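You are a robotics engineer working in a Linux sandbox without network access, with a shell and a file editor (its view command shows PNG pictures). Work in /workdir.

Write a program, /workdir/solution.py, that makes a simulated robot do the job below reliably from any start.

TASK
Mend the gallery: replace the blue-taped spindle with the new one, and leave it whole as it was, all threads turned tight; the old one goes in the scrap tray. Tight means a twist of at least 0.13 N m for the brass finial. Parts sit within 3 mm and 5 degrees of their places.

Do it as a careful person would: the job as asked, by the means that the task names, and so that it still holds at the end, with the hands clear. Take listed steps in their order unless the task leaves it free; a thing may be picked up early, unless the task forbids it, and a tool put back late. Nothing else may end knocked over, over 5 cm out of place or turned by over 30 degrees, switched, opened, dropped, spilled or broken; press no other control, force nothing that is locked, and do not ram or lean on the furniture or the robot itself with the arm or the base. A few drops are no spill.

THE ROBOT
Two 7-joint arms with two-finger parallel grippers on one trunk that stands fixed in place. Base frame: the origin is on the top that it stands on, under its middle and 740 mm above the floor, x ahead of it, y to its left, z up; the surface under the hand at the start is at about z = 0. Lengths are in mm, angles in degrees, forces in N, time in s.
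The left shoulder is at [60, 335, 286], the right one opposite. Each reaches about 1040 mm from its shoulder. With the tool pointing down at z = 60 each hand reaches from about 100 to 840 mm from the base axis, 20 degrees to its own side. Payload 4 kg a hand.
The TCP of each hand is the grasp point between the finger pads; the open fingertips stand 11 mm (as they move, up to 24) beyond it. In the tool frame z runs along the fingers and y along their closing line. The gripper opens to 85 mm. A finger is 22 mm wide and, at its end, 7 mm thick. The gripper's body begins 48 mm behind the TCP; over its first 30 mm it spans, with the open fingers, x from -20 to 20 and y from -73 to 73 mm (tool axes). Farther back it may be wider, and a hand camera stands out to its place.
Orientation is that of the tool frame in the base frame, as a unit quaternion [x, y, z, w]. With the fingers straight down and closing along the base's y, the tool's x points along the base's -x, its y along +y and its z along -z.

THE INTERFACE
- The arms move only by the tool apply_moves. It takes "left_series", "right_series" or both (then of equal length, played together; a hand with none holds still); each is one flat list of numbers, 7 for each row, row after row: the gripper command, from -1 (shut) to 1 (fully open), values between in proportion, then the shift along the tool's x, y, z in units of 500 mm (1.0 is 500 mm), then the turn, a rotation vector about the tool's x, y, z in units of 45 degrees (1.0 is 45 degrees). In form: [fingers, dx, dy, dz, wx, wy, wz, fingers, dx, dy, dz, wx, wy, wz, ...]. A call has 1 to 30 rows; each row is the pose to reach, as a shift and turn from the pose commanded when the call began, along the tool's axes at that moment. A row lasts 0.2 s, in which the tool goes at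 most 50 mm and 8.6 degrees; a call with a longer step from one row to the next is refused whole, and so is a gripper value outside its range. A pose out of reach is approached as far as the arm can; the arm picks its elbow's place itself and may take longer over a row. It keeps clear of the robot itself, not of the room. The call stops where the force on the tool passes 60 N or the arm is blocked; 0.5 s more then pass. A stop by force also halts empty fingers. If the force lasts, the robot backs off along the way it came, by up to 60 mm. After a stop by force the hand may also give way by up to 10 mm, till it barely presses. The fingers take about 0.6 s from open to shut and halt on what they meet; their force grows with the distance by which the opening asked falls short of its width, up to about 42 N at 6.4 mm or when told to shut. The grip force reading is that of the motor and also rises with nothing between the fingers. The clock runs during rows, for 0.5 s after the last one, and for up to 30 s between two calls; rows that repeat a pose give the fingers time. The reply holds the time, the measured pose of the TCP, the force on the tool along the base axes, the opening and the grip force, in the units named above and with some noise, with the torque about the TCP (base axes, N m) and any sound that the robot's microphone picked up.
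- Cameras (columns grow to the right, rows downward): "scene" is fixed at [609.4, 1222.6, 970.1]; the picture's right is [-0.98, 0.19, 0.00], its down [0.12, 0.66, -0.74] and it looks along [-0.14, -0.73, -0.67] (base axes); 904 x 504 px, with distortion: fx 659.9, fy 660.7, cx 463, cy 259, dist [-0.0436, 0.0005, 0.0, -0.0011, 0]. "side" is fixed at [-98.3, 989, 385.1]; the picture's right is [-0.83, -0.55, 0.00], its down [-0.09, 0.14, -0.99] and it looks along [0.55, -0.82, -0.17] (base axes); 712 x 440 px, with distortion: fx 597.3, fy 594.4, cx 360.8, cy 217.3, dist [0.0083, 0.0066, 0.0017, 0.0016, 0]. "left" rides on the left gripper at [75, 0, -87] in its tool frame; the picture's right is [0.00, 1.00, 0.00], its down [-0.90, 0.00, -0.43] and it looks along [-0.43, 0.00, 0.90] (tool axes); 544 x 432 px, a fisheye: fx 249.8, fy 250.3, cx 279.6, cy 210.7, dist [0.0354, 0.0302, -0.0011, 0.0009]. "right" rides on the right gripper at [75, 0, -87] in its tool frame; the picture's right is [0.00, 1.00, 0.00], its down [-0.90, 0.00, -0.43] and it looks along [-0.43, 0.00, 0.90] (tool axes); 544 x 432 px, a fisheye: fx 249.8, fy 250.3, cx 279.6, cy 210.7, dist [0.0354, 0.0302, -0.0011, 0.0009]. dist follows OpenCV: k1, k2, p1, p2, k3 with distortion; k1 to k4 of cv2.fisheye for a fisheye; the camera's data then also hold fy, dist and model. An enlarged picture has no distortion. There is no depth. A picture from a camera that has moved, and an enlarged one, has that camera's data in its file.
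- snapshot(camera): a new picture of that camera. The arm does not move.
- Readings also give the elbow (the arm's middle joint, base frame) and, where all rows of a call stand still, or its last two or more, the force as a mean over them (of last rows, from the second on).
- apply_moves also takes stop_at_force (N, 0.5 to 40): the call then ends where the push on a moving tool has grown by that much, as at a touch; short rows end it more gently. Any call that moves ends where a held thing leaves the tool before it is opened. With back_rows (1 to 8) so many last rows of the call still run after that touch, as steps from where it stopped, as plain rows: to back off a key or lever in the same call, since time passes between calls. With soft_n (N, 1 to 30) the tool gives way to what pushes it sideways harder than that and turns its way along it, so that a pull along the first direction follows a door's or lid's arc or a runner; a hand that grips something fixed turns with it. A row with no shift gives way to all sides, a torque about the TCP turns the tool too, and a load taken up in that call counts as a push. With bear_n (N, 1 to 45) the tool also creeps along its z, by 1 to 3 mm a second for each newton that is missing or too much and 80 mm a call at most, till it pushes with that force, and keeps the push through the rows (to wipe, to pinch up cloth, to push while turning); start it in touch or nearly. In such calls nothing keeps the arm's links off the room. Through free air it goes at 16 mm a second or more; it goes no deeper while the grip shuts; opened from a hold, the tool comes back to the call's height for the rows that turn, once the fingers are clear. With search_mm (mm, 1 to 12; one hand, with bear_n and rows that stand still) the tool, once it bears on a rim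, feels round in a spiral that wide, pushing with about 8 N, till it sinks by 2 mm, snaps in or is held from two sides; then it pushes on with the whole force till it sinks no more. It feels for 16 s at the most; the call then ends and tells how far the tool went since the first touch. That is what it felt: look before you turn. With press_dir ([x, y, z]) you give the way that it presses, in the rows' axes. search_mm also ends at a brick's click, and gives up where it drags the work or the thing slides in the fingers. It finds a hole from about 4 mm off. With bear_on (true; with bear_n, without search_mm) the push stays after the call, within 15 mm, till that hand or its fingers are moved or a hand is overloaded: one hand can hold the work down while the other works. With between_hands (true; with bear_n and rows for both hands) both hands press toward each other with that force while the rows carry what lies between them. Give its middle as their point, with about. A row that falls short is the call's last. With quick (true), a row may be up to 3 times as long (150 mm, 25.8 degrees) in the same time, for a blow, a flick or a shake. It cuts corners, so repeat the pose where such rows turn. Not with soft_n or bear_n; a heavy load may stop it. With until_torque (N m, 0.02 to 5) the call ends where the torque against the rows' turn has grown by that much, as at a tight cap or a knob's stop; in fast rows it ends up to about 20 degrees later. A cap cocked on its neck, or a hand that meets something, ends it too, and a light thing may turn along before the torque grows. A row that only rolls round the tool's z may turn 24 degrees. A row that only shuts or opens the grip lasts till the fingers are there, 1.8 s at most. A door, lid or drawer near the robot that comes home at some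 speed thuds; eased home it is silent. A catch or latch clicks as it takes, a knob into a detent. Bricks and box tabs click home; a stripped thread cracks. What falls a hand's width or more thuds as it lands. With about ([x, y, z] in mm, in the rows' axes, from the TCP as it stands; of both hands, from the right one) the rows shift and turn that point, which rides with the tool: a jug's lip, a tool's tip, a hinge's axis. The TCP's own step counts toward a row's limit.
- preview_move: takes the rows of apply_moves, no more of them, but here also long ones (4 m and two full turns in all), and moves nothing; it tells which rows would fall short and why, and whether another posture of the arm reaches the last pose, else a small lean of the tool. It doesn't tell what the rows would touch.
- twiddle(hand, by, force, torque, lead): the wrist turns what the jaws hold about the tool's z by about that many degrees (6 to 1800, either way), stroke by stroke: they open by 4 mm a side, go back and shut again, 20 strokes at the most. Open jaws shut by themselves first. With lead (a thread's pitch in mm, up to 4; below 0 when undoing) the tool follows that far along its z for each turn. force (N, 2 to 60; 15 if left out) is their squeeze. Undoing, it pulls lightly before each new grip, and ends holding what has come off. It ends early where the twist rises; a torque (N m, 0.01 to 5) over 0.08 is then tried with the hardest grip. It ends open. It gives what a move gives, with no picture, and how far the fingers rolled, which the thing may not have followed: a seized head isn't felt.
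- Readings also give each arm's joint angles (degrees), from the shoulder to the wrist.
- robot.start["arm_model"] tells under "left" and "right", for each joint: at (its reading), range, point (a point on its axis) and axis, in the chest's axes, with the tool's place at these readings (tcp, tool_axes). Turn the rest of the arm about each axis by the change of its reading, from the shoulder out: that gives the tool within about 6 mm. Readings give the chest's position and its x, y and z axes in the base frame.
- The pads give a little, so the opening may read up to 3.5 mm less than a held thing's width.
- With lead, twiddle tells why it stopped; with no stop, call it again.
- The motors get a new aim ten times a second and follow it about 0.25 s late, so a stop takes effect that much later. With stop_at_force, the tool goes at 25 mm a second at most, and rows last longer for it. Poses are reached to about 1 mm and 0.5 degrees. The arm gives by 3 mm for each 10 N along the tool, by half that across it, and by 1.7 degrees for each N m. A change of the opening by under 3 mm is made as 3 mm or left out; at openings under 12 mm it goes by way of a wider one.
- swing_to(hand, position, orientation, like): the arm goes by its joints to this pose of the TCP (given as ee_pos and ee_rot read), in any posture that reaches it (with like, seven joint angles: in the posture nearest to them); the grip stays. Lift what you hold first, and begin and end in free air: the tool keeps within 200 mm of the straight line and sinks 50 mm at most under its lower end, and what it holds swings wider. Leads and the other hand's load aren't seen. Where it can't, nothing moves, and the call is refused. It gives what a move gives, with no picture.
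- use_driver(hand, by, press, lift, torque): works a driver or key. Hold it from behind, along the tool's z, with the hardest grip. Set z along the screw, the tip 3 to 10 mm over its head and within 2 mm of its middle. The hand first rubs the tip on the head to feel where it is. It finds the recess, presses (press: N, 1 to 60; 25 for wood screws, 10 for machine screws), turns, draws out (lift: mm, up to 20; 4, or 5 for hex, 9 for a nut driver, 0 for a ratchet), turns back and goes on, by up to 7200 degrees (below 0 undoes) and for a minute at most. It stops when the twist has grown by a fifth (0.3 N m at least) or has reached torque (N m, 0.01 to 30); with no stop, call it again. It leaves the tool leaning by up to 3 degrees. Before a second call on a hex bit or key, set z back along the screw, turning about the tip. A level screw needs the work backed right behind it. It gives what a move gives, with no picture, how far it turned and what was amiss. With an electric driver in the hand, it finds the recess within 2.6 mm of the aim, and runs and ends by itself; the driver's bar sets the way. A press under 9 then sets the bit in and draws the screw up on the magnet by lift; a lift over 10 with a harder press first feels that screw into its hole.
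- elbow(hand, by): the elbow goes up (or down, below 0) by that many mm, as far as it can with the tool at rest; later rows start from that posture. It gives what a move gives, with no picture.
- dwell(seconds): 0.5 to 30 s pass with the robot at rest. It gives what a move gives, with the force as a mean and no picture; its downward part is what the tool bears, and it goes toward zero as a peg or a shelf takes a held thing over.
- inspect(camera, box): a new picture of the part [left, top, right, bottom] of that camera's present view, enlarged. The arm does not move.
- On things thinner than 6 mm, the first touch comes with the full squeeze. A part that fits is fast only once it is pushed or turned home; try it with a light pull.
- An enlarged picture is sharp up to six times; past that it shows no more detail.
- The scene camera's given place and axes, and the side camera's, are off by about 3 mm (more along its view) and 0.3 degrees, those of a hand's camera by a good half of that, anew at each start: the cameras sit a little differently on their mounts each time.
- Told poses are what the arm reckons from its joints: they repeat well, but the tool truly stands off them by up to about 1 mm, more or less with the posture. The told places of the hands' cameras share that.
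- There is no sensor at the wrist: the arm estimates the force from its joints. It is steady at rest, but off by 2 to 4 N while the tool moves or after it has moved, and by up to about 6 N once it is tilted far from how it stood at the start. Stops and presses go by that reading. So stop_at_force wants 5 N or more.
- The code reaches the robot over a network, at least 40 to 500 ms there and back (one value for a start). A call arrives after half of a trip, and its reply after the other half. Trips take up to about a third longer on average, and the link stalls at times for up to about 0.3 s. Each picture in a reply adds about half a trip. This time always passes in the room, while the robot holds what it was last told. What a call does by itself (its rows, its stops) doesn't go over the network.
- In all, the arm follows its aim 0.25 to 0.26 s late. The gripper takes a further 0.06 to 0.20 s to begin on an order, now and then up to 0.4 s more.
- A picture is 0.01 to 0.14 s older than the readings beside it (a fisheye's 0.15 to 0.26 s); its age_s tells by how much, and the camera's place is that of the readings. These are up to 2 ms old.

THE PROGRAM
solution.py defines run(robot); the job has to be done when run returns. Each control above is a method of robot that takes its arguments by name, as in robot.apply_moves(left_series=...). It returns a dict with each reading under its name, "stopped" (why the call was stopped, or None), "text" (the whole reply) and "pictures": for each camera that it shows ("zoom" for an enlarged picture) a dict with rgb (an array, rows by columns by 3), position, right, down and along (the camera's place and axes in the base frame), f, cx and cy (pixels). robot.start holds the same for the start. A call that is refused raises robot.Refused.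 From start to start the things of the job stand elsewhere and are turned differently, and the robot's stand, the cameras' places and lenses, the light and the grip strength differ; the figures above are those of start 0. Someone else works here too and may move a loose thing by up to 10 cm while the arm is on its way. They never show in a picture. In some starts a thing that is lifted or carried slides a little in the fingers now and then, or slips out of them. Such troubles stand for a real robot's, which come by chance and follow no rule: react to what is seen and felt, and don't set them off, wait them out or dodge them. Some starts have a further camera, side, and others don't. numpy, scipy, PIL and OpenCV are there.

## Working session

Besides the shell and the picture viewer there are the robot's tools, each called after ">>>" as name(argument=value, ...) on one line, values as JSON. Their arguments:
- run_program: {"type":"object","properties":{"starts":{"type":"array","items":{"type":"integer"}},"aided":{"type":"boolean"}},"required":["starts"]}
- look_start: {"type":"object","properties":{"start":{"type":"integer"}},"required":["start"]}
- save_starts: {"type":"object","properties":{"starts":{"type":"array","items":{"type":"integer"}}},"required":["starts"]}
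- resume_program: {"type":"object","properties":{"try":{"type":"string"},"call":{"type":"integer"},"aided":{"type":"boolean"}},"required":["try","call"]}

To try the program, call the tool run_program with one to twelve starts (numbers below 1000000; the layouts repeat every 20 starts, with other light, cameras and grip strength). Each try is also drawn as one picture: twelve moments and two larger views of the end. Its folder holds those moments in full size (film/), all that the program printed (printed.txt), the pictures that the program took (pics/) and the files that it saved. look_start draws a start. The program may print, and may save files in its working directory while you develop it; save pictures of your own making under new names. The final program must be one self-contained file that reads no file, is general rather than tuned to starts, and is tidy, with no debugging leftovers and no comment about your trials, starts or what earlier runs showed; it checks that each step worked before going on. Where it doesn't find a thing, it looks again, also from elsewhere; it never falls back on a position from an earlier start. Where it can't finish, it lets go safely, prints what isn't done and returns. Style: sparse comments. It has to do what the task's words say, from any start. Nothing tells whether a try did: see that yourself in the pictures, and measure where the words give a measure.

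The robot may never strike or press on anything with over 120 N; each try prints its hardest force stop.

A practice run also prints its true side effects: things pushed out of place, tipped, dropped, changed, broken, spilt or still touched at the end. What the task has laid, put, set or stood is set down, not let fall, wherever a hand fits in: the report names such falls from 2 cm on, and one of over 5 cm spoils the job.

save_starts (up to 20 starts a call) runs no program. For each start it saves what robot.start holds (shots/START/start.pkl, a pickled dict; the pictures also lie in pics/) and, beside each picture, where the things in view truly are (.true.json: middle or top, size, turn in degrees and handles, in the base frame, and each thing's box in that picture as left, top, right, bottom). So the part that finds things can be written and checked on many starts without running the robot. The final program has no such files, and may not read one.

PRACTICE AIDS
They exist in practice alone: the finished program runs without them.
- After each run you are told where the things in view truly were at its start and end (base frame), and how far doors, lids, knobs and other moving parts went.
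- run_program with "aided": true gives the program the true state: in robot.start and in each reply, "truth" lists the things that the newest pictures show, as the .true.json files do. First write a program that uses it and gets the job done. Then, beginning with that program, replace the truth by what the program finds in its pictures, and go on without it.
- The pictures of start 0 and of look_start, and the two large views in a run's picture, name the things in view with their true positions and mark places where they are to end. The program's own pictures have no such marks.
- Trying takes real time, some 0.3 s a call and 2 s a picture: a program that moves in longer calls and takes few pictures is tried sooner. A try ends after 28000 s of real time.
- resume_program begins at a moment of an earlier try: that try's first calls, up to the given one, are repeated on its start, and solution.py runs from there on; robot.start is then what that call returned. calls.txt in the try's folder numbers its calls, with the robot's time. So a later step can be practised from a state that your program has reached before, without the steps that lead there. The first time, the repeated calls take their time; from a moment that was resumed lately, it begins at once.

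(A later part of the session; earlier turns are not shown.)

```bash
cd /workdir; cat src/c_vision.py
```

```text
# ---------------------------------------------------------------- vision

class View:
    """A picture of the hand's camera; `mount` corrects the camera's told place and axes."""

    def __init__(self, picture, mount):
        self.lens = picture
        self.rgb = cv2.GaussianBlur(picture['rgb'].astype(np.float32), (0, 0), 0.8)
        axes = np.column_stack([picture[k] for k in ('right', 'down', 'along')])
        self.told = Pose(np.array(picture['position'], float), Rotation.from_matrix(axes).as_matrix())
        self.remount(mount)

    def remount(self, mount):
        self.eye, self.axes = compose(self.told, Pose(mount[:3], spin(mount[3:])))
        return self

    def project(self, points):
        lens = self.lens
        x, y, z = np.moveaxis((points - self.eye) @ self.axes, -1, 0)
        if lens.get('model') == 'fisheye':
            r = np.hypot(x, y) + 1e-9
            angle = np.arctan2(r, z)
            scale = angle * np.polyval([*lens['dist'][::-1], 1], angle ** 2) / r
        else:
            scale = 1 / np.maximum(z, 1e-3)
        return np.stack([lens['cx'] + lens['f'] * x * scale,
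                         lens['cy'] + lens.get('fy', lens['f']) * y * scale], -1)

    def inside(self, pixels, margin=3):
        size = np.array(self.rgb.shape[1::-1])
        return ((pixels > margin) & (pixels < size - 1 - margin)).all(-1)

    def sample(self, pixels, image=None):
        image = self.rgb if image is None else image
        flat = pixels.reshape(-1, 2).astype(np.float32)
        rows = np.resize(flat, (len(flat) // 1024 + 1, 1024, 2))
        values = cv2.remap(image, rows, None, cv2.INTER_LINEAR, borderMode=cv2.BORDER_REPLICATE)
        return values.reshape(-1, *image.shape[2:])[:len(flat)].reshape(*pixels.shape[:-1], *image.shape[2:])

    def find(self, mask, points):
        pixels = self.project(points)
        return self.sample(pixels, mask) * self.inside(pixels)

    def pixel_size(self, point):
        return np.linalg.norm(point - self.eye) / self.lens['f']

    def outline(self, shape, pose):
        """The shape's edge points in its own frame, their pixels and their normals in the picture."""
        local, tangents = shape.outline(pose.R.T @ (self.eye - pose.p))
        points = place(pose, local)
        pixels = self.project(points)
        across = unit((self.project(points + 0.1 * tangents @ pose.R.T) - pixels)[:, ::-1] * [1, -1])
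        seen = np.flatnonzero(self.inside(pixels))
        cell = max(2.0, 0.8 / self.pixel_size(pose.p))
        keep = seen[np.unique(np.round(pixels[seen] / cell), axis=0, return_index=True)[1]]
        return local[keep], pixels[keep], across[keep]

    def contrast(self, pixels, across):
        step = self.sample(pixels + 1.2 * across) - self.sample(pixels - 1.2 * across)
        return np.linalg.norm(step, axis=-1)

    def edges(self, pixels, across, reach):
        """Offset and strength of the plainest edge within `reach` pixels of each point."""
        offsets = np.arange(-math.ceil(2 * reach) - 1, math.ceil(2 * reach) + 2) / 2
        lines = pixels[:, None] + offsets[:, None] * across[:, None]
        side = across[:, None, ::-1] * [1, -1]
        strength = sum(self.contrast(lines + k * side, across[:, None]) for k in (-1.5, 0, 1.5)) / 3
        a, b, c = strength[:, :-2], strength[:, 1:-1], strength[:, 2:]
        peaks = np.where((b >= a) & (b > c), b, 0)
        best = np.argmax(peaks * np.exp(-0.5 * (offsets[1:-1] / reach) ** 2), 1)
        pick = np.arange(len(best)), best
        fine = (a - c)[pick] / np.minimum((a - 2 * b + c)[pick], -1e-6) / 4
        return offsets[1:-1][best] + np.clip(fine, -0.25, 0.25), peaks[pick]


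def sweep(views, shape, pose, reach, ways=(X, Y)):
    """Shift a pose by up to `reach` mm along two ways, to where its outline lies best on edges."""
    step = max(reach / 16, 0.8 * min(view.pixel_size(pose.p) for view in views))
    run = np.arange(-math.ceil(reach / step), math.ceil(reach / step) + 1) * step
    shifts = grid(run, run)[:, :2] @ ways
    score = np.zeros(len(shifts))
    for view in views:
        local, _, across = view.outline(shape, pose)
        if len(local):
            pixels = view.project(place(pose, local) + shifts[:, None])
            wide = across * max(1.0, 0.6 * step / view.pixel_size(pose.p))
            score += np.tanh(view.contrast(pixels, wide) / 40).sum(1)
    return Pose(pose.p + shifts[np.argmax(score)], pose.R)


def fit(views, shape, guess, give, reach, axes=np.eye(3)):
    """Fit a shape to the edges within `reach` mm of a guess.

    `give` says how far it may be off, along and about the axes (mm, degrees). Several views may
    disagree a little. Returns the pose and the share of the outline that lies on an edge.
    """
    give = vec(*give, *[0.5 * (len(views) > 1)] * 2 * len(views))
    free = give > 0
    pose = sweep(views, shape, guess, reach, axes.T[np.argsort(-give[:3], kind='stable')[:2]])
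    state = np.zeros(len(give))
    state[:3] = (pose.p - guess.p) @ axes
    slips = state[6:].reshape(-1, 2)

    def posed(values):
        state[free] = values
        return Pose(guess.p + axes @ state[:3], spin(axes @ state[3:6]) @ guess.R)

    def misfit(values):
        now, parts = posed(values), [values / give[free]]
        for view, slip, local, found, across, weight in matches:
            off = (view.project(place(now, local)) - found) * view.pixel_size(now.p) + slip
            parts.append(weight * np.arcsinh(np.sum(off * across, -1) / 0.12))
        return np.concatenate(parts)

    for width in [3] * (len(views) > 1) + [1.5, 0.75, 0.5, 0.4]:
        matches, hits = [], []
        for view, slip in zip(views, slips):
            local, pixels, across = view.outline(shape, pose)
            if len(local):
                size = view.pixel_size(pose.p)
                pixels = pixels + slip / size
                sharpness = max(0.9, 0.3 / size, 0.002 * view.lens['f'])
                offset, strength = view.edges(pixels, across, max(2.0, width / size, 1.3 * sharpness))
                weight = 0.5 * np.clip((strength - 6) / 20, 0, 1)
                matches.append((view, slip, local, pixels + offset[:, None] * across, across, weight))
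                hits.append((strength > 10) & (np.abs(offset) < sharpness))
        if not matches:
            return pose, 0.0
        pose = posed(least_squares(misfit, state[free].copy(), max_nfev=15).x)
    return pose, float(np.concatenate(hits).mean()) * (np.abs(slips).max() < 2)


def measure(name, views, shape, guesses, give, reach, least, axes=np.eye(3)):
    """The best fit from one of the guesses; later ones have to be plainly better."""
    fits = [fit(views, shape, guess, give, reach, axes) for guess in guesses]
    best = max(share for _, share in fits)
    if best < least:
        raise Trouble(f'the {name} is not where it should be')
    return next(pose for pose, share in fits if share > best - 0.03)


def tints(rgb):
    """Redness (red over green) and yellowness (green over blue), as logarithms."""
    return -np.diff(np.log(rgb + 4), axis=-1)


class Colours:
    """Tells materials apart, by the light's grey and the bench's colour as seen on the spot."""

    def __init__(self, view):
        found = tints(view.rgb)[(view.rgb.min(-1) > 70) & (view.rgb.max(-1) < 250)]
        self.grey, self.bench = np.median(found, 0), None
        for _ in range(4):
            self.grey = np.median(found[np.abs(found - self.grey).max(1) < 0.08], 0)

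    def mask(self, view, name):
        red, yellow = np.moveaxis(tints(view.rgb) - self.grey, -1, 0)
        found = {'brass': (yellow > 0.4) & (yellow > red + 0.15) & (red > -0.1),
                 'spindle': (red > 0.28) & (yellow > 0.14) & (yellow < red + 0.15),
                 'tape': (red + yellow < -0.5) & (yellow < -0.2),
                 'tray': (red > 0.45) & (yellow < 0.1)}[name]
        return (found & (view.rgb.max(-1) > 45)).astype(np.float32)

    def bare(self, view):
        off = np.abs(tints(view.rgb) - tints(self.bench)).max(-1)
        return ((off < 0.11) & (view.rgb.mean(-1) > 0.68 * self.bench.mean())).astype(np.float32)

    def over_bare_bench(self, views, points):
        """Points that some view sees against the bare bench: nothing can be there."""
        return np.any([view.find(self.bare(view), points) > 0.5 for view in views], 0)


class Plan:
    """A map of the bench on which pictures are laid out at a given height."""
    STEP = 2.0

    def __init__(self):
        xs, ys = np.arange(0, 860, self.STEP), np.arange(-160, 640, self.STEP)
        self.points = grid(xs, ys).reshape(len(xs), len(ys), 3)

    def lay(self, view, image, z):
        return view.find(image, self.points + z * UP)

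    def at(self, image, points):
        cells = np.round((points - self.points[0, 0])[..., :2] / self.STEP).astype(int)
        cells = np.clip(cells, 0, np.array(image.shape[:2]) - 1)
        return image[cells[..., 0], cells[..., 1]]

    def disc(self, radius):
        size = 2 * round(radius / self.STEP) + 1
        return cv2.getStructuringElement(cv2.MORPH_ELLIPSE, (size, size))

    def mean(self, image, radius):
        disc = self.disc(radius).astype(np.float32)
        return cv2.filter2D(image, -1, disc / disc.sum())

    def peaks(self, score, least, spacing=20):
        score = cv2.GaussianBlur(score, (0, 0), 1.0)
        tops = (score >= cv2.dilate(score, self.disc(spacing))) & (score > least)
        return list(self.points[tops][np.argsort(-score[tops])])

    def balls(self, mask, least):
        return self.peaks(1.5 * self.mean(mask, 13) - 1.5 * self.mean(mask, 26), least)

    def bars(self, mask, length, width, least):
        """Middles and directions of bars that stand out from what is round them."""
        run = np.arange(-(length // 4) - 8, length // 4 + 9) * self.STEP
        offsets = grid(run, run).reshape(len(run), len(run), 3)
        yaws, scores = np.arange(0, 180, 600 / length), []
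        for yaw in yaws:
            beyond = (np.abs(offsets @ spin(UP * yaw))[..., :2] - (length / 2, width / 2)).max(-1)
            inner, outer = beyond < 0, (beyond > 2) & (beyond < 12)
            scores.append(cv2.filter2D(mask, -1, inner / inner.sum() - outer / outer.sum()))
        best = np.argmax(scores, 0)
        return [(p, yaws[self.at(best, p)]) for p in self.peaks(np.max(scores, 0), least, length / 3)]

    def blobs(self, mask, close):
        mask = cv2.morphologyEx((mask > 0.5).astype(np.uint8), cv2.MORPH_CLOSE, self.disc(close))
        count, labels = cv2.connectedComponents(mask)
        return sorted((self.points[labels == k] for k in range(1, count)), key=len, reverse=True)


PLAN = Plan()
LEVEL = (4, 4, 0, 0, 0, 0)


def frame_between(near, far):
    return upright(at_height((near + far) / 2, 0), azimuth(far - near))


def gallery_in(view, colours):
    balls = []
    for spot in PLAN.balls(PLAN.lay(view, colours.mask(view, 'brass'), RAIL_TOP + BALL[2]), 0.3)[:6]:
        pose, share = fit([view], FINIAL, upright(at_height(spot, RAIL_TOP)), LEVEL, 8)
        balls.append((pose.p, share))
    pairs = [(s + t, a, b) for a, s in balls for b, t in balls
             if a[0] < b[0] and abs(apart(a, b) - 2 * POST_X) < 8 and min(s, t) > 0.45]
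    return frame_between(*max(pairs, key=lambda pair: pair[0])[1:]) if pairs else None


def tray_in(view, colours):
    for points in PLAN.blobs(PLAN.lay(view, colours.mask(view, 'tray'), 35), 4)[:2]:
        centre, size, angle = cv2.minAreaRect(points[:, :2].astype(np.float32))
        if 158 < max(size) < 190 and 90 < min(size) < 120:
            return upright(vec(*centre, 0), angle + 90 * (size[0] < size[1]))
    return None


def standing_spindles(views, colours, foot):
    """Places where a slim upright thing of the spindles' wood shows in all the views."""
    scores = []
    for view in views:
        wood = colours.mask(view, 'spindle')
        column = np.mean([PLAN.lay(view, wood, foot + z) for z in range(12, 100, 12)], 0)
        scores.append(1.5 * PLAN.mean(column, 4) - 1.2 * PLAN.mean(column, 20))
    return PLAN.peaks(np.mean(scores, 0).astype(np.float32), 0.3)


def clearance_in(views, colours):
    """For each place on the plan, the distance to the nearest spot not seen as bare bench."""
    bare = cv2.medianBlur(colours.over_bare_bench(views, PLAN.points).astype(np.uint8), 5)
    return cv2.distanceTransform(bare, cv2.DIST_L2, 5) * PLAN.STEP


def cover_in(views, colours, z):
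    """For each place on the plan, the share of the views in which something covers the bench."""
    return np.mean([PLAN.lay(view, 1 - colours.bare(view), z) for view in views], 0)


# ---------------------------------------------------------------- loose parts

def lying(middle, along, yaw, height, rise=0.0):
    """A turned part on its side, its top toward `yaw`, with the point `along` its axis over `middle`."""
    R = spin(UP * yaw) @ spin(Y * (90 - rise))
    return Pose(at_height(middle - along * R[:, 2], height), R)


def pose_at_rest(views, shape, guesses):
    """A loose part rests flat, unless it plainly fits better propped on something. Returns it as `fit` does."""
    flat = max((fit(views, shape, guess, (5, 5, 0, 0, 0, 10), 10) for guess in guesses), key=lambda found: found[1])
    propped = fit(views, shape, flat[0], (5, 5, 5, 8, 8, 5), 4)
    return propped if propped[1] > flat[1] + 0.12 else flat


def pinch(point, above, yaw, lean, tips=25.0):
    """The grip on a point that is so far `above` its support, with the fingertips just clear of that."""
    R = down(yaw, lean)
    height = -tips * R[2, 2] + 11 * abs(R[2, 0])
    return Pose(point + R[:, 2] * (height - above) / R[2, 2], R)


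def around_ball(ball, yaw, lean, depth=7.0):
    R = down(yaw, lean)
    return Pose(ball - depth * R[:, 2], R)


class Part:
    """A part's slant is the angle from the tool's axis to its own, toward the camera."""
    span = 0.0

    def __init__(self, name):
        self.name = name
        self.left_at = self.spot = None

    def is_itself(self, views, colours, pose):
        return True

    def gripped(self, pose, tool):
        """Its pose once the fingers have shut on it."""
        return pose

    def may_rest(self, slant):
        return True


class Finial(Part):
    shape = held_shape = FINIAL
    widths, gap, size, sight = (26, 40), 38.0, 36.0, (20 * UP, 30)

    def __init__(self, name, post):
        super().__init__(name)
        self.post, self.seated = post, None

    def sightings(self, views, colours):
        brass = np.mean([PLAN.lay(view, colours.mask(view, 'brass'), 18) for view in views], 0)
        return [(p, [upright(p)] + [lying(p, 20, yaw, 11, 5.2) for yaw in range(0, 360, 30)])
                for p in PLAN.balls(brass, 0.22)]

    def grips(self, pose):
        ball, axis = place(pose, BALL), pose.R[:, 2]
        if axis[2] > 0.7:
            return [around_ball(ball, yaw, lean) for lean in (FINIAL_LEAN, 20, 35)
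                    for yaw in (-90, 0, -45, 45, 90, -135, 135)]
        return [pinch(ball - 6 * axis * (abs(turn) == 90), 13.4, azimuth(axis) + turn, lean)
                for turn in (0, 180, 40, -40, 90, -90, 140, -140) for lean in (15, 0, -20, 37)]

    def gripped(self, pose, tool):
        """The pads turn a lying finial square to themselves."""
        R = spin(UP * nearest_turn(heading(tool.R) - azimuth(pose.R[:, 2]), 0, 90)) @ pose.R
        return Pose(place(pose, BALL) - R @ BALL, R)

    def resting(self, slant):
        """The hand's heading and lean that stand it up, or else lay it down."""
        return -90, -slant if -45 < slant < 25 else 0


class Rail(Part):
    shape, held_shape = RAIL, RAIL_FRONT
    widths, gap, size, span, sight = (30, 14), 46.0, 150.0, 120.0, (vec(POST_X - 20, 0, 14), 36)

    def sightings(self, views, colours):
        flat = [upright(p, nearest_turn(yaw, 0, 180)) for p, yaw in PLAN.bars(cover_in(views, colours, 7), 270, 32, 0.4)]
        return [(pose.p, [pose, compose(pose, RAIL_ON_EDGE)]) for pose in flat]

    def grips(self, pose):
        flat = pose if pose.R[2, 2] > 0.7 else compose(pose, inverse(RAIL_ON_EDGE))
        return [compose(flat, pinch(vec(8, 0, 7), 7, 0, lean, 23)) for lean in (0, 12, 24)]

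    def resting(self, slant):
        return 0, -slant


class Spindle(Part):
    shape = held_shape = SPINDLE
    widths, gap, size, span, sight = (15,), 28.0, 70.0, 50.0, (53 * UP, 36)

    def __init__(self, name, taped):
        super().__init__(name)
        self.taped = taped

    def sightings(self, views, colours):
        return [(p, [lying(p, 53, yaw, 7.8)]) for p, yaw in PLAN.bars(cover_in(views, colours, 8), 104, 14, 0.35)]

    def is_itself(self, views, colours, pose):
        axis = place(pose, np.outer(range(20, 87, 2), UP))
        return self.taped == (max(view.find(colours.mask(view, 'tape'), axis).sum() for view in views) > 2)

    def grips(self, pose):
        return [pinch(place(pose, (53 + way * shift) * UP), 7.8, azimuth(-way * pose.R[:, 2]), lean)
                for lean in (-25, 0, 20, 37) for shift in (0, 35) for way in (1, -1)]

    def gripped(self, pose, tool):
        """Its two ends are alike; the one toward the camera counts as its foot."""
        return compose(pose, Pose(SPINDLE.length * UP, spin(180 * X))) if pose.R[:, 2] @ tool.R[:, 0] > 0 else pose

    def resting(self, slant):
        return 0, max(-90 - slant, -55)

    def may_rest(self, slant):
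        return slant < -75
```

```bash
cd /workdir; cat src/d_arm.py
```

```text
# ---------------------------------------------------------------- arm

class Arm:
    """One arm; `load` is the part that it holds and `hold` that part's pose in the tool frame."""

    def __init__(self, robot, side):
        self.robot, self.side, self.reply = robot, side, robot.start
        self.aim, self.gap = self.pose, self.width
        self.load = self.hold = None
        self.shoulder = np.add(robot.start['chest position'], robot.start['arm_model'][side]['point'][1])

    def reading(self, name):
        return np.array(self.reply[f'{self.side}_{name}'], float)

    @property
    def pose(self):
        return Pose(self.reading('ee_pos'), Rotation.from_quat(self.reading('ee_rot')).as_matrix())

    @property
    def width(self):
        return float(self.reading('width'))

    @property
    def load_pose(self):
        return compose(self.pose, self.hold)

    @property
    def slant(self):
        return math.degrees(math.atan2(self.hold.R[0, 2], -self.hold.R[2, 2]))

    def wrist(self, pose):
        return pose.p - 309.5 * pose.R[:, 2] - self.shoulder

    def has_room(self, pose):
        """Whether the elbow can fold far enough for this pose of the tool."""
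        return np.linalg.norm(self.wrist(pose)) > 247

    def yaw_of(self, pose):
        """The tool's heading, counted so that the wrist never rolls through its stop."""
        return nearest_turn(heading(pose.R), azimuth(self.wrist(pose)))

    def hang(self, R):
        """How far the hand and its load reach below the TCP in that attitude."""
        points = [hand_points(self.gap)] + ([place(self.hold, self.load.shape.hull)] if self.load else [])
        return -(np.vstack(points) @ R[2]).min()

    def tool_for(self, goal, R=None):
        """The pose of the tool that puts the load at `goal`; a turned part may face any way."""
        if not isinstance(self.load.shape, Lathe):
            return compose(goal, inverse(self.hold))
        R = self.aim.R if R is None else R
        R = Rotation.align_vectors([goal.R[:, 2]], [R @ self.hold.R[:, 2]])[0].as_matrix() @ R
        return Pose(goal.p - R @ self.hold.p, R)

    def rows(self, steps):
        rows = []
        for gap, pose in steps:
            shift, turn = compose(inverse(self.aim), pose)
            rows += [min(gap / 42.5 - 1, 1), *(shift / 500), *(rotvec(turn) / 45)]
        return {f'{self.side}_series': list(map(float, rows))}

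    def play(self, steps, **options):
        """Run (gap, pose) rows. True if a touch that was asked for ended them."""
        for k in range(0, len(steps), 30):
            batch, start = steps[k:k + 30], self.aim
            self.reply = self.robot.apply_moves(**self.rows(batch), **options)
            self.gap, self.aim = batch[-1]
            stopped, short = self.reply['stopped'] or '', 'out of reach' in self.reply['text']
            if "row's line" in stopped:
                way = unit(self.aim.p - start.p)
                self.aim = Pose(start.p + way * (way @ (self.pose.p - start.p)), self.aim.R)
            elif stopped or short:
                self.aim = self.pose
            if self.load and (self.width < 4 or 'left the' in stopped):
                raise Trouble(f'the {self.unload().name} slipped out of the fingers')
            if short or stopped and 'stop_at_force' not in options:
                raise Trouble(stopped or 'a pose is out of reach')
            if stopped:
                return True
        return False

    def path(self, targets, gap, step):
        steps, a = [], self.aim
        for target in targets:
            b = target if isinstance(target, Pose) else Pose(target, a.R)
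            ends = [vec(*end.p, yaw, *rotvec(down(yaw).T @ end.R)) for end in (a, b) for yaw in [self.yaw_of(end)]]
            shift, roll, lean = map(np.linalg.norm, np.split(ends[1] - ends[0], (3, 4)))
            count = max(1, math.ceil(shift / step), math.ceil((roll + lean) / 8.4))
            steps += [(gap, Pose(row[:3], down(row[3]) @ spin(row[4:]))) for row in np.linspace(*ends, count + 1)[1:]]
            a = b
        return steps

    def reaches(self, *targets):
        steps = self.path(targets, self.gap, 40)
        steps = steps[::-math.ceil(len(steps) / 30)][::-1]
        return 'would fall short: row' not in self.robot.preview_move(**self.rows(steps))['text']

    def go(self, *targets, gap=None, step=40, **options):
        """Move through poses or points."""
        steps = self.path(targets, self.gap if gap is None else gap, step)
        return self.play(steps + steps[-1:] * (not options), **options)

    def way_to(self, pose):
        """A way that passes over the gallery."""
        z = max(GALLERY_CLEAR + max(self.hang(pose.R), self.hang(self.aim.R)), pose.p[2])
        way = [at_height(self.aim.p, z)] if self.aim.p[2] < z - 1 else []
        return way + [Pose(at_height(pose.p, z), pose.R)] + [pose] * bool(z > pose.p[2])

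    def travel(self, pose, gap=None):
        self.go(*self.way_to(pose), gap=gap)

    def swing(self, pose, **options):
        if self.aim.p[2] < 345:
            self.go(at_height(self.aim.p, 350))
        self.reply = self.robot.swing_to(hand=self.side, position=pose.p.tolist(),
                                         orientation=Rotation.from_matrix(pose.R).as_quat().tolist(), **options)
        self.aim = self.pose

    def straighten(self):
        """A twisted arm runs into its joints' limits; bring its elbow back up and its hand down."""
        if abs(self.reading('joint angles')[2]) > 40 or self.aim.R[2, 2] > -0.7:
            self.swing(Pose(self.shoulder + (330, 0, 70), down(0)), like=[0, 5, 0, 90, 0, 85, 0])

    def settle(self, pose, marks=np.zeros((1, 3)), slack=0.45):
        """Go to a pose. The joints stick, so come at it anew until the tool's `marks` are over their places."""
        self.go(pose)
        for k in range(9):
            now = self.pose
            if apart(place(now, marks), place(pose, marks)).max() < slack + 0.03 * k:
                break
            self.aim = Pose(pose.p + 0.4 * (now.p - pose.p), spin(0.4 * rotvec(now.R @ pose.R.T)) @ pose.R)
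            away = Pose(pose.p + 1.8 * vec(math.cos(2.4 * k), math.sin(2.4 * k), 1), spin(UP * (-1) ** k) @ pose.R)
            self.play([(self.gap, there) for there in (away, away, pose, pose)])

    def feel(self, shift, force=6):
        """Move slowly until something is touched."""
        return self.go(self.aim.p + shift, step=4, stop_at_force=force)

    def grip(self, gap):
        self.play([(gap, self.aim)])

    def unload(self):
        self.load.left_at = place(self.load_pose, self.load.shape.hull).mean(0)
        part, self.load = self.load, None
        return part

    def let_go(self):
        self.grip(max(self.unload().gap, self.width + 12))
        self.go(self.aim.p - 45 * self.aim.R[:, 2], step=15)

    def roll_rows(self, start, by, gap):
        count = math.ceil(abs(by) / 23.5)
        return [(gap, Pose(start.p, start.R @ spin(UP * by * k / count))) for k in range(1, count + 1)]

    def stroke(self, start, by, gap, free_gap, shift):
        """Open, roll back to `start`, grip, shift and roll by that many degrees (clockwise from above)."""
        back = self.yaw_of(self.aim) - self.yaw_of(start)
        rows = [(free_gap, self.aim)] + self.roll_rows(self.aim, back, free_gap)
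        moved = Pose(start.p + shift, start.R)
        rows += [(free_gap, start), (gap, start), (gap, moved)] + self.roll_rows(moved, by, gap)
        self.play(rows)
```

```bash
cd /workdir; cat src/e_job.py
```

```text
# ---------------------------------------------------------------- the job

SEARCH = [0 * X, 0 * X] + [r * vec(math.cos(a), math.sin(a), 0) for r, count in ((1.2, 6), (2.4, 8))
                           for a in np.arange(count) * 2 * np.pi / count]
HANDOVER = vec(340, 100, 280)


class Job:
    def __init__(self, robot):
        self.robot, self.arm, self.other = robot, Arm(robot, 'left'), Arm(robot, 'right')
        self.mount = np.zeros(6)
        self.lens = View(robot.start['pictures']['left'], self.mount)
        self.camera = compose(inverse(self.arm.pose), self.lens.told)
        self.finials = [Finial('far finial', POST_X), Finial('near finial', -POST_X)]
        self.rail, self.old, self.new = Rail('rail'), Spindle('old spindle', True), Spindle('new spindle', False)
        self.colours = self.gallery = self.slot = self.setback = None
        self.blocked = []

    # ---- looking

    def look(self):
        return View(self.robot.snapshot(camera='left')['pictures']['left'], self.mount)

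    def zoom(self, point, radius):
        self.lens.told = compose(self.arm.pose, self.camera)
        middle = self.lens.remount(self.mount).project(point)
        half = np.clip(radius / self.lens.pixel_size(point), 45, 200)
        middle = np.clip(middle, half, np.array(self.lens.rgb.shape[1::-1]) - half)
        reply = self.robot.inspect(camera='left', box=[int(v) for v in (*(middle - half), *(middle + half))])
        return View(reply['pictures']['zoom'], self.mount)

    def stand(self, p, yaw):
        self.arm.travel(Pose(p, down(yaw)), None if self.arm.load else 85)

    def look_from(self, p, yaw):
        self.stand(p, yaw)
        return self.look()

    def outward(self, point):
        return azimuth(point - self.arm.shoulder)

    def free_roll(self, point):
        """How far the hand may roll either way from facing outward; less where the shoulder is in the way."""
        return np.interp(apart(point, self.arm.shoulder), (140, 260), (55, 135))

    def from_both_sides(self, point, z, radius=None):
        """Two opposite views from above a point, enlarged if a radius is given."""
        views, outward = [], self.outward(point)
        above = point + max(128 - apart(point, self.arm.shoulder), 0) * spin(UP * outward)[:, 0]
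        first = math.copysign(min(self.free_roll(point), 80), self.arm.yaw_of(self.arm.aim) - outward)
        for roll in (first, -first):
            self.stand(at_height(above, z), outward + roll)
            views.append(self.zoom(point, radius) if radius else self.look())
        return views

    def on_gallery(self, x, y=0.0, z=0.0):
        return compose(self.gallery, upright((x, y, z)))

    @property
    def yaw(self):
        return azimuth(self.gallery.R[:, 0])

    def beside_gallery(self, points):
        x, y, _ = np.moveaxis(place(inverse(self.gallery), points), -1, 0)
        return np.hypot(np.maximum(np.abs(x) - 150, 0), np.maximum(np.abs(y) - 32, 0))

    def find_gallery(self):
        for x, y, z, yaw in ((380, 350, 350, 90), (400, 280, 380, 0), (380, 420, 400, 90), (380, 220, 400, 90)):
            view = self.look_from(vec(x, y, z), yaw)
            self.colours = Colours(view)
            gallery = gallery_in(view, self.colours)
            if gallery:
                return gallery
        raise Trouble('the gallery was not found')

    def find_taped_slot(self):
        for side in (-1, 1):
            view = self.look_from(self.on_gallery(20, 110 * side, 240).p, self.yaw + 90 * side)
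            tape = self.colours.mask(view, 'tape')
            blue = [view.find(tape, place(self.gallery, grid([x], [0], range(50, 104, 2)))).sum() for x in SLOTS]
            if max(blue) > 2 and max(blue) > 3 * sorted(blue)[-2]:
                return SLOTS[int(np.argmax(blue))]
        raise Trouble('no blue tape was seen')

    def calibrate(self, wide):
        """Find the camera's true mount, and the finials, from the wide views and close ones all round."""
        ends = [self.on_gallery(x, z=RAIL_TOP).p for x in (-POST_X, POST_X)]
        sights = [(view, k) for view in wide for k in (0, 1)]
        for roll in (135, 45, -45, -135):
            self.stand(ends[1] + 80 * UP, self.outward(ends[1]) + roll)
            sights.append((self.zoom(ends[1] + BALL, 24), 1))

        def misfit(values):
            spots = [vec(*values[6:8], RAIL_TOP), vec(*values[8:], RAIL_TOP)]
            parts = [values[:3] / 3, values[3:6] / 0.4, [(apart(*spots) - 2 * POST_X) / 0.3]]
            for view, k, pixel in marks:
                off = view.remount(values[:6]).project(spots[k] + BALL) - pixel
                parts.append(np.arcsinh(off * view.pixel_size(spots[k]) / 0.25))
            return np.concatenate(parts)

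        for reach in (8, 2):
            marks = []
            for view, k in sights:
                pose, share = fit([view.remount(self.mount)], FINIAL, upright(ends[k]), LEVEL, reach)
                if share > 0.45:
                    marks.append((view, k, view.project(pose.p + BALL)))
            if len(marks) < 6:
                raise Trouble('the finials could not be measured')
            values = least_squares(misfit, [*self.mount, *ends[0][:2], *ends[1][:2]]).x
            self.mount, ends = values[:6], [vec(*values[6:8], RAIL_TOP), vec(*values[8:], RAIL_TOP)]
        self.gallery = frame_between(*ends)

    def survey(self):
        self.gallery = self.find_gallery()
        self.slot = self.find_taped_slot()
        wide = [self.look_from(self.on_gallery(20, y, 290).p, self.yaw + yaw)
                for y, yaw in ((-70, -90), (0, 0), (70, 90))]
        self.calibrate(wide)
        bench = place(self.gallery, grid(range(-80, 81, 10), range(-200, -79, 10)))
        self.colours.bench = np.median(wide[0].sample(wide[0].project(bench)), 0)
        self.rail.spot = self.choose_spot(self.rail, [view.remount(self.mount) for view in wide], (0, -160))

    def spare_in(self, views):
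        for spot in standing_spindles(views, self.colours, BLOCK_FOOT):
            if self.beside_gallery(spot) > 10:
                pose, share = fit(views, SPINDLE, upright(at_height(spot, BLOCK_FOOT)), LEVEL, 8)
                if share > 0.4:
                    return pose
        return None

    def find_spare(self):
        for x, y, yaw in ((170, -20, 90), (140, -60, 0), (170, 40, -90), (60, -140, 90), (260, -20, 90)):
            spare = self.spare_in([self.look_from(self.on_gallery(x, y, 320).p, self.yaw + yaw)])
            if spare:
                return spare
        raise Trouble('the new spindle was not found')

    def find_tray(self):
        for x, y, yaw in ((215, -30, 90), (260, 60, 0), (280, -100, 90), (120, 0, 90)):
            tray = tray_in(self.look_from(self.on_gallery(x, y, 330).p, self.yaw + yaw), self.colours)
            if tray:
                return tray
        raise Trouble('the scrap tray was not found')

    def search_bench(self, part):
        """Look for a part where it was left, then all round the gallery. Returns its pose and the views, or None."""
        twins = [other.left_at for other in self.finials
                 if part in self.finials and other is not part and other.left_at is not None]
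        for station in (part.left_at, *place(self.gallery, vec((0, -110, 0), (0, 60, 0), (200, -40, 0), (0, -300, 0)))):
            self.arm.straighten()
            views = self.from_both_sides(station, 260)
            sightings = [(spot, guesses) for spot, guesses in part.sightings(views, self.colours)
                         if self.beside_gallery(spot) > 0 and apart(spot, station) < 270
                         and all(apart(spot, twin) > 20 for twin in twins)]
            for spot, guesses in sorted(sightings[:3], key=lambda sighting: apart(sighting[0], part.left_at)):
                with suppress(Trouble):
                    close = self.from_both_sides(at_height(spot, 14), 215, part.size)
                    pose, share = pose_at_rest(close, part.shape, guesses)
                    if share > 0.55 and part.is_itself(close, self.colours, pose):
                        part.left_at = spot
                        return pose, views + [self.look()]
        return None

    def footprint(self, part):
        return np.outer(np.arange(-part.span, part.span + 1, 10), self.gallery.R[:, 0])

    def choose_spot(self, part, views, wish):
        """Bare bench for a part, on the robot's side of the gallery and with room for the hand."""
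        spots = place(self.gallery, grid(range(-100, 111, 5), range(-230, -89, 5)))
        feet = spots[:, None] + self.footprint(part)
        clearance = clearance_in(views, self.colours)
        least = PLAN.at(clearance, feet).min(1)
        good = (least > 20) & (PLAN.at(clearance, spots) > 30)
        good &= [self.arm.has_room(Pose(spot + 23 * UP, down(0))) for spot in spots]
        spare = self.spare_in(views)
        if spare:
            good &= (apart(feet, spare.p).min(1) > 62) & (apart(spots, spare.p) > 88)
        for other in (self.rail, *self.finials):
            if other is not part and other.spot is not None:
                good &= apart(feet[:, :, None], other.spot + self.footprint(other)).min((1, 2)) > 54
        cost = apart(spots, self.on_gallery(*wish).p) + 10 * np.maximum(30 - least, 0)
        return spots[good][np.argmin(cost[good])] if good.any() else None

    def reserve_spot(self, part, wish):
        views = []
        for x, y in ((-20, -90), (-60, -240), (60, -165), (-90, -120)):
            views.append(self.look_from(self.on_gallery(x, y, 260).p, self.yaw))
            part.spot = self.choose_spot(part, views, wish)
            if part.spot is not None:
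                return
        raise Trouble(f'there is no free place on the bench for the {part.name}')

    # ---- handling

    def reach_in(self, part, tool, way=-UP, gap=None):
        """Line up with a grip and move in along `way`, feeling for anything in it."""
        self.arm.go(Pose(tool.p + way * (way @ (self.arm.aim.p - tool.p)), tool.R), gap=gap or part.gap)
        if self.arm.feel(tool.p - self.arm.aim.p, 10):
            self.blocked.append(tool)
            raise Trouble(f'something is in the way to the {part.name}')
        self.arm.settle(tool, slack=0.7)

    def view_held(self, part, pose):
        point, radius = part.sight
        return self.zoom(place(pose, point), radius)

    def take(self, part, pose, look=True):
        """Shut the fingers on a part and, while it still rests, see just where it is in them."""
        self.arm.grip(0)
        if not any(-4 < self.arm.width - width < 2 for width in part.widths):
            raise Trouble(f'the {part.name} is not between the fingers')
        if look:
            pose = measure(part.name, [self.view_held(part, pose)], part.held_shape, [pose], (2, 2, 0, 0, 0, 0.5), 3, 0.4)
        self.arm.load, self.arm.hold = part, compose(inverse(self.arm.pose), pose)

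    def draw_out(self, by, is_free=lambda: True):
        start, name = self.arm.aim, self.arm.load.name
        if self.arm.feel(by * UP, 15) or not is_free():
            self.arm.go(start, step=2)
            self.arm.let_go()
            raise Trouble(f'the {name} does not come free')

    def collides(self, points, spare):
        x, y, z = np.abs(place(inverse(self.gallery), points)).T
        hits = (x < 150) & (y < np.where(z < BASE_TOP + 5, 32, 18)) & (z < GALLERY_CLEAR - 10)
        if spare:
            hits |= (apart(points, spare.p) < 26) & (z < BLOCK_FOOT + SPINDLE.length + 8)
        return hits.any()

    def pick_up(self, part, pose, views):
        """Take a part off the bench with the handiest grip that has room."""
        spare = self.new.left_at is None and self.spare_in(views)
        choices = []
        for rank, tool in enumerate(part.grips(pose)):
            across = np.abs((place(pose, part.shape.hull) - tool.p) @ tool.R[:, 1]).max()
            gap = 2 * across + part.gap - part.widths[0]
            hand = place(tool, hand_points(gap))
            if self.arm.has_room(tool) and not self.collides(np.vstack([hand, place(tool, WRIST)]), spare):
                hidden = np.sum(~self.colours.over_bare_bench(views, hand))
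                failed = sum(apart(old.p, tool.p) < 5 and np.abs(old.R - tool.R).max() < 0.1 for old in self.blocked)
                choices.append((rank + 2 * max(hidden - 6, 0) + 40 * failed, rank, tool, gap))
        for _, _, tool, gap in sorted(choices):
            if self.arm.reaches(Pose(at_height(tool.p, self.arm.aim.p[2]), tool.R), tool):
                self.reach_in(part, tool, gap=gap)
                self.take(part, part.gripped(pose, tool))
                part.spot = None
                return
        raise Trouble(f'the {part.name} lies out of reach')

    def check_load(self):
        """Whether the load has slid or tipped in the fingers; if so, its new pose in them is kept."""
        part, held, tool = self.arm.load, self.arm.load_pose, self.arm.pose
        view = self.view_held(part, held)
        guesses = [compose(tool, compose(Pose(0 * X, spin(tip * Y)), self.arm.hold)) for tip in (0, -4, 4, -10, 10)]
        pose = measure(part.name, [view], part.held_shape, guesses, (4, 0.5, 4, 0.1, 4, 0.3), 7, 0.4, tool.R)
        local, tangents = part.held_shape.outline(place(inverse(held), view.eye))
        across = unit(np.cross(place(held, local) - view.eye, tangents @ held.R.T))
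        moved = np.abs(np.sum((place(pose, local) - place(held, local)) * across, -1))
        if np.percentile(moved, 90) < 0.5:
            return False
        self.arm.hold = compose(inverse(tool), pose)
        return True

    def gauge_load(self, point):
        """A picture tells little of the load's distance; touch a point of known height with its foot."""
        hover = self.arm.aim
        self.arm.go(self.arm.tool_for(upright(point + 7 * UP)))
        if self.arm.feel(-14 * UP):
            held = self.arm.load_pose
            ray = held.p - compose(self.arm.pose, self.camera).p
            held = Pose(held.p + ray * (point[2] - held.p[2]) / ray[2], held.R)
            self.arm.hold = compose(inverse(self.arm.pose), held)
        self.arm.go(at_height(self.arm.aim.p, hover.p[2]), hover)

    def hover(self, spot, R):
        """Bring the load's middle over a spot, its underside 45 mm above it."""
        middle = R @ place(self.arm.hold, self.arm.load.shape.hull).mean(0)
        self.arm.travel(Pose(at_height(spot - middle, spot[2] + 45 + self.arm.hang(R)), R))

    def set_down(self, level):
        touched = self.arm.feel((level - 8 + self.arm.hang(self.arm.aim.R) - self.arm.aim.p[2]) * UP)
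        if not touched or self.arm.pose.p[2] - self.arm.hang(self.arm.aim.R) > level + 10:
            raise Trouble(f'the {self.arm.load.name} does not come to rest')
        self.arm.let_go()

    def park(self, part):
        if part is self.rail and not self.right_way_up():
            self.turn_over(part)
        if part.spot is None:
            self.reserve_spot(part, (0, -160) if part is self.rail else (30, -190))
< truncated lines 293-369 >
...e loose')

    def stud_shows(self, finial):
        with suppress(Trouble):
            return bool(self.measure_stud(finial).size)
        return False

    def lift_finial(self, finial):
        """The last part of a turn frees it; the stud then has to stay behind."""
        self.reserve_spot(finial, (0.3 * finial.post, -98))
        foot = self.unscrew(finial)
        roll = min(self.free_roll(foot) - 15, 80)
        grips = [around_ball(foot + BALL + (share + 1) / 2 * UP, self.outward(foot) + share * roll, FINIAL_LEAN)
                 for share in np.linspace(-1, 1, 5)]
        self.reach_in(finial, grips[0])
        self.take(finial, upright(foot))
        self.arm.go(*grips[1:])
        self.draw_out(19, lambda: self.stud_shows(finial))

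    def raise_over(self, foot):
        """Bring the held finial upright to a point; one that was picked up lying comes in from the side."""
        slant = self.arm.slant
        yaws = [self.outward(foot)] * (slant < 5) + [self.yaw + turn for turn in (-90, -60, 90, 60)]
        view_clear = abs(self.arm.hold.R[1, 2]) < 0.2 and (-40 < slant < 5 or 63 < slant < 95)
        for yaw in yaws if view_clear else ():
            tool = self.arm.tool_for(upright(foot), down(yaw, -slant))
            way = self.arm.way_to(Pose(tool.p, down(yaw, FINIAL_LEAN))) + [tool]
            if self.arm.has_room(tool) and self.arm.reaches(*way):
                self.arm.go(*way)
                return
        raise Trouble(f'the {self.arm.load.name} is held askew')

    def place_finial(self, finial):
        """Once on its thread, a finial would lift the gallery with it, so its height has to be right."""
        foot = self.on_gallery(finial.post, z=RAIL_TOP + THREAD_TURNS * PITCH).p

        def locate():
            if self.check_load() or self.arm.slant > 5:
                self.gauge_load(self.on_gallery(0.75 * finial.post, z=RAIL_TOP).p)
            return at_height(self.measure_stud(finial), foot[2])

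        self.raise_over(foot + 40 * UP)
        self.seat(locate, STUD_TOP - foot[2], 1.7)
        finial.spot = None

    def tighten(self, finial, foot):
        """Short strokes with the hardest grip, whose pads slip before the thread can strip."""
        start = self.turning_grip(at_height(foot, RAIL_TOP), 20)
        self.arm.stroke(start, 40, finial.gap, finial.gap, 0 * UP)
        idle, tight = self.arm.reading('moment')[2], 0
        for _ in range(7):
            self.arm.stroke(start, 40, 0, finial.gap, 0 * UP)
            tight += self.arm.reading('moment')[2] - idle > 0.18
            if tight == 2:
                return True
        return False

    def screw_down(self, finial):
        foot, undone = self.measure_on_post(finial)
        for _ in range(4):
            self.turn_finial(finial, foot, THREAD_TURNS * 360 if undone > 1850 else max(undone, 20))
            felt = self.tighten(finial, foot)
            self.leave_finial(finial)
            foot, undone = self.measure_on_post(finial)
            if felt and undone < 280:
                return
        raise Trouble(f'the {finial.name} does not come tight')

    # ---- rail

    def measure_posts(self, _=None):
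        """The far post, seen from straight above, sets the gallery's place; the near one its direction."""
        self.stand(self.on_gallery(8, z=225).p, self.yaw)
        near, far = [measure('post', [self.zoom(top.p + 10 * UP, 24)], POST, [top], (3, 3, 0, 0, 0, 0), 5, 0.45).p
                     for top in (self.on_gallery(x, z=POST_TOP) for x in (-POST_X, POST_X))]
        self.gallery = frame_between(far - 2 * POST_X * unit(far - near), far)

    def measure_on_posts(self, rail):
        home = self.on_gallery(0, z=POST_TOP)
        views = self.from_both_sides(home.p + 14 * UP, 260, rail.size)
        guesses = [compose(home, Pose(z * UP, spin(tip * Y)))
                   for z, tip in ((0, 0), (8, 0), (23, 0), (13, 5), (13, -5))]
        return measure('rail', views, RAIL, guesses, (5, 5, 2, 0, 1, 2), 10, 0.55, home.R)

    def see_rail_home(self, rail):
        if place(self.measure_on_posts(rail), np.outer((-POST_X, POST_X), X))[:, 2].max() > POST_TOP + 3:
            raise Trouble('the rail stands proud')

    def lift_rail(self, rail):
        self.reserve_spot(rail, (0, -160))
        pose = self.measure_on_posts(rail)
        self.reach_in(rail, compose(upright(pose.p, azimuth(pose.R[:, 0])), Pose(vec(8, 0, 23), down(0))))
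        self.take(rail, pose, look=False)
        self.draw_out(32)

    def sockets_show(self, pose):
        view = self.zoom(place(pose, RAIL_SOCKET.points.mean(0)), 20)
        return fit([view], RAIL_SOCKET, pose, (3, 3, 0, 0, 0, 0), 5)[1] > 0.65

    def right_way_up(self):
        return self.arm.hold.R[2, 2] < -0.7 and not self.sockets_show(self.arm.load_pose)

    def take_end(self, rail, roll):
        """The other hand comes in on the level and takes the held rail by its end."""
        end = Pose(place(self.arm.load_pose, vec(-105, 0, 7)), down(-90, 90) @ spin(UP * roll))
        self.other.swing(Pose(end.p - 90 * Y, end.R), like=[-28, 47, -16, 132, -72, 80, -roll])
        self.other.go(Pose(end.p - 90 * Y, end.R), gap=60)
        if self.other.feel(90 * Y, 10):
            raise Trouble('something is in the way to the rail')
        self.other.grip(0)
        if self.other.width < 8:
            raise Trouble('the rail is not between the fingers')
        self.other.load, self.other.hold = rail, compose(inverse(self.other.pose), self.arm.load_pose)

    def turn_over(self, rail):
        """The other hand rolls the rail's plain face up and hands it back."""
        arm, other = self.arm, self.other
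        rolls = (180,) if arm.hold.R[2, 2] < -0.7 else (90, -180)
        arm.travel(Pose(HANDOVER, down(90) @ Rotation.align_vectors([X], [arm.hold.R[:, 0]])[0].as_matrix()))
        pose = upright(place(arm.load_pose, 7 * UP) - 7 * UP, 90)
        try:
            self.take_end(rail, 90 - rolls[0])
            arm.let_go()
            for by in rolls:
                other.play(other.roll_rows(other.aim, by, 0))
                if not self.sockets_show(pose):
                    break
            self.reach_in(rail, rail.grips(pose)[0], gap=60)
            self.take(rail, pose, look=False)
        finally:
            if other.load and not arm.load:
                other.feel(-other.aim.p[2] * UP)
            other.load = None
            other.grip(60)
            other.go(other.aim.p - 90 * other.aim.R[:, 2])
            self.make_room()

    def hole_shift(self, rail):
        """How far along the held rail its far hole shows from where it should; tipping shifts it."""
        held = self.arm.load_pose
        pose = measure('rail', [self.view_held(rail, held)], RAIL_HOLE, [held], (3, 1, 0, 0, 0, 0), 5, 0.4, held.R)
        return (pose.p - held.p) @ held.R[:, 0]

    def fit_rail(self, rail):
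        """A rail that lands on a stud tips in the fingers, and would jam if pushed on."""
        if not self.right_way_up():
            raise Trouble('the rail is the wrong way up')
        self.arm.travel(self.arm.tool_for(self.on_gallery(0, -90, STUD_TOP + 25)))
        self.check_load()
        self.arm.go(self.arm.tool_for(self.on_gallery(0, 0, STUD_TOP + 25)))
        holes = place(self.arm.hold, np.outer((-POST_X, POST_X), X))
        self.arm.settle(self.arm.tool_for(self.on_gallery(0, 0, STUD_TOP + 4)), holes)
        before = self.hole_shift(rail)
        if abs(before) < 1.2 and not self.arm.feel(-10 * UP) and abs(self.hole_shift(rail) - before) < 0.9:
            self.arm.feel(-22 * UP, 8)
        if self.arm.load_pose.p[2] > POST_TOP + 3:
            self.arm.go(at_height(self.arm.aim.p, STUD_TOP + 45), step=5)
            raise Trouble('the rail does not go onto its studs')
        self.arm.let_go()
        rail.spot = None

    # ---- spindles

    def pull_old(self, spindle):
        pose, R = self.on_gallery(self.slot, z=SPINDLE_FOOT), down(self.yaw + 90, 55)
        self.arm.travel(Pose(pose.p + 92 * UP - 69 * R[:, 2], R), spindle.gap)
        views = [self.zoom(pose.p + 60 * UP, 60)]
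        if not spindle.is_itself(views, self.colours, pose):
            raise Trouble('the old spindle was not found')
        pose = measure(spindle.name, views, SPINDLE, [pose], (1, 0.3, 0, 0, 0, 0), 2, 0.25)
        self.reach_in(spindle, Pose(pose.p + 92 * UP - 14 * R[:, 2], R), R[:, 2])
        self.take(spindle, pose, look=False)
        self.draw_out(20)

    def scrap(self, spindle):
        tray = self.find_tray()
        yaw = nearest_turn(azimuth(tray.R[:, 0]), -90, 180)
        self.hover(tray.p + 4 * UP, down(yaw, spindle.resting(self.arm.slant)[1]))
        floor = place(tray, grid(range(-72, 73, 4), (-36, -32, -28, 28, 32, 36)))
        if self.colours.over_bare_bench([self.look()], floor).mean() > 0.08:
            raise Trouble('the scrap tray has moved')
        self.set_down(4)

    def see_scrapped(self, _):
        tray = self.find_tray()
        view = self.zoom(at_height(tray.p, 15), 100)
        floor = place(tray, grid(range(-60, 61, 2), range(-44, 45, 2), [15]))
        if view.find(self.colours.mask(view, 'tape'), floor).sum() < 15:
            raise Trouble('the old spindle is not in the tray')

    def pull_spare(self, spindle):
        guess, R = self.find_spare(), down(self.yaw + 90)
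        self.arm.travel(Pose(guess.p + 150 * UP, R), spindle.gap + 10)
        pose = measure(spindle.name, [self.zoom(guess.p + 65 * UP, 36)], SPINDLE, [guess], (4, 4, 0, 1, 1, 0), 6, 0.5)
        self.reach_in(spindle, Pose(place(pose, 99 * UP), R))
        self.take(spindle, pose)
        self.draw_out(20)

    def measure_socket(self):
        mouth = self.on_gallery(self.slot, z=BASE_TOP)
        return measure('socket', [self.zoom(mouth.p, 16)], SOCKET, [mouth], (2, 2, 0, 0, 0, 0), 3, 0.5).p

    def see_socket_free(self):
        self.stand(self.on_gallery(self.slot, z=175).p, self.yaw + 90)
        self.measure_socket()

    def fit_spare(self, spindle):
        def locate():
            self.check_load()
            return self.measure_socket() - TENON * UP

        if spindle.may_rest(self.arm.slant):
            raise Trouble('the new spindle is held askew')
        above = self.on_gallery(self.slot, z=BASE_TOP + 45)
        self.arm.travel(self.arm.tool_for(above, down(self.yaw + 90, -self.arm.slant)))
        self.seat(locate, TENON, 3.5)

    def see_fitted(self, spindle):
        home = self.on_gallery(self.slot, z=SPINDLE_FOOT)
        self.stand(home.p + 150 * UP, self.yaw + 90)
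        measure(spindle.name, [self.zoom(home.p + 63 * UP, 36)], SPINDLE, [home], (1, 1, 0.5, 2, 2, 0), 3, 0.45)

    # ---- the whole

    def make_room(self):
        self.other.swing(Pose(vec(340, -300, 400), down(135)), like=[24, -5, 16, 94, 0, 91, 127])

    def back_off(self):
        if not self.arm.load:
            self.arm.grip(max(self.arm.gap, self.arm.width + 12))
        self.arm.go(at_height(self.arm.aim.p, max(self.arm.aim.p[2], GALLERY_CLEAR + self.arm.hang(self.arm.aim.R))),
                    step=20)

    def attempt(self, step, *args):
        """Whether a step works; if not, the hand is drawn clear."""
        troubles = (Trouble, ValueError, self.robot.Refused)
        with suppress(*troubles):
            if self.arm.load is not self.rail:
                self.arm.straighten()
        try:
            step(*args)
            return True
        except troubles as trouble:
            self.setback = trouble
        with suppress(*troubles):
            self.back_off()
        return False

    def persist(self, step, *args):
        return any(self.attempt(step, *args) for _ in range(4))

    def bring(self, part, take_from_home, deliver):
        if not self.arm.load:
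            found = part.left_at is not None and self.search_bench(part)
            if found:
                self.pick_up(part, *found)
            elif take_from_home:
                take_from_home(part)
            else:
                raise Trouble(f'the {part.name} was not found')
        deliver(part)

    def move(self, part, take_from_home, deliver, check, prepare=None, tries=8):
        """Bring a part until the check passes; after a setback it is put down and taken anew."""
        for k in range(tries):
            if k > 1 and part.left_at is None:
                part.left_at = self.gallery.p
            if prepare and not self.arm.load:
                self.attempt(prepare)
            self.attempt(self.bring, part, take_from_home, deliver)
            if self.arm.load and part.may_rest(self.arm.slant):
                self.attempt(self.park, part)
            if not self.arm.load and self.attempt(check, part):
                return True
        return False

    def scrap_old(self, tries=8):
        return self.move(self.old, self.pull_old, self.scrap, self.see_scrapped, tries=tries)

    def take_out_old(self):
        """If the old spindle has fallen where the hand cannot get at it yet, the mending goes first."""
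        return self.scrap_old(3) or not self.arm.load and self.attempt(self.see_socket_free) or self.scrap_old()

    def leave_old_scrapped(self):
        return self.attempt(self.see_scrapped, self.old) or self.scrap_old()

    def steps(self):
        yield 'move the other arm aside', self.persist, self.make_room
        yield 'find the gallery', self.persist, self.survey
        for finial in self.finials:
            yield f'unscrew the {finial.name}', self.persist, self.unscrew, finial
            yield f'take off the {finial.name}', self.move, finial, self.lift_finial, self.park, self.see_stud_bare
        yield 'take off the rail', self.move, self.rail, self.lift_rail, self.park, self.measure_posts
        yield 'take out the old spindle', self.take_out_old
        yield 'fit the new spindle', self.move, self.new, self.pull_spare, self.fit_spare, self.see_fitted
        yield 'put the rail back', self.move, self.rail, self.lift_rail, self.fit_rail, self.see_rail_home, self.measure_posts
        for finial in self.finials:
            yield f'put on the {finial.name}', self.move, finial, None, self.place_finial, self.measure_on_post
            yield f'tighten the {finial.name}', self.persist, self.screw_down, finial
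        yield 'leave the old spindle in the tray', self.leave_old_scrapped

    def put_down_here(self):
        self.arm.feel(-self.arm.aim.p[2] * UP)
        self.arm.let_go()

    def withdraw(self):
        if self.arm.load:
            self.attempt(self.park, self.arm.load)
        if self.arm.load:
            self.attempt(self.put_down_here)
        self.attempt(self.stand, vec(380, 350, 330), 0)


def run(robot):
    job = Job(robot)
    steps = list(job.steps())
    while steps and steps[0][1](*steps[0][2:]):
        steps.pop(0)
    if steps:
        print(f'Stopped: {job.setback}. Not done:', ', '.join(step[0] for step in steps))
    job.withdraw()
```

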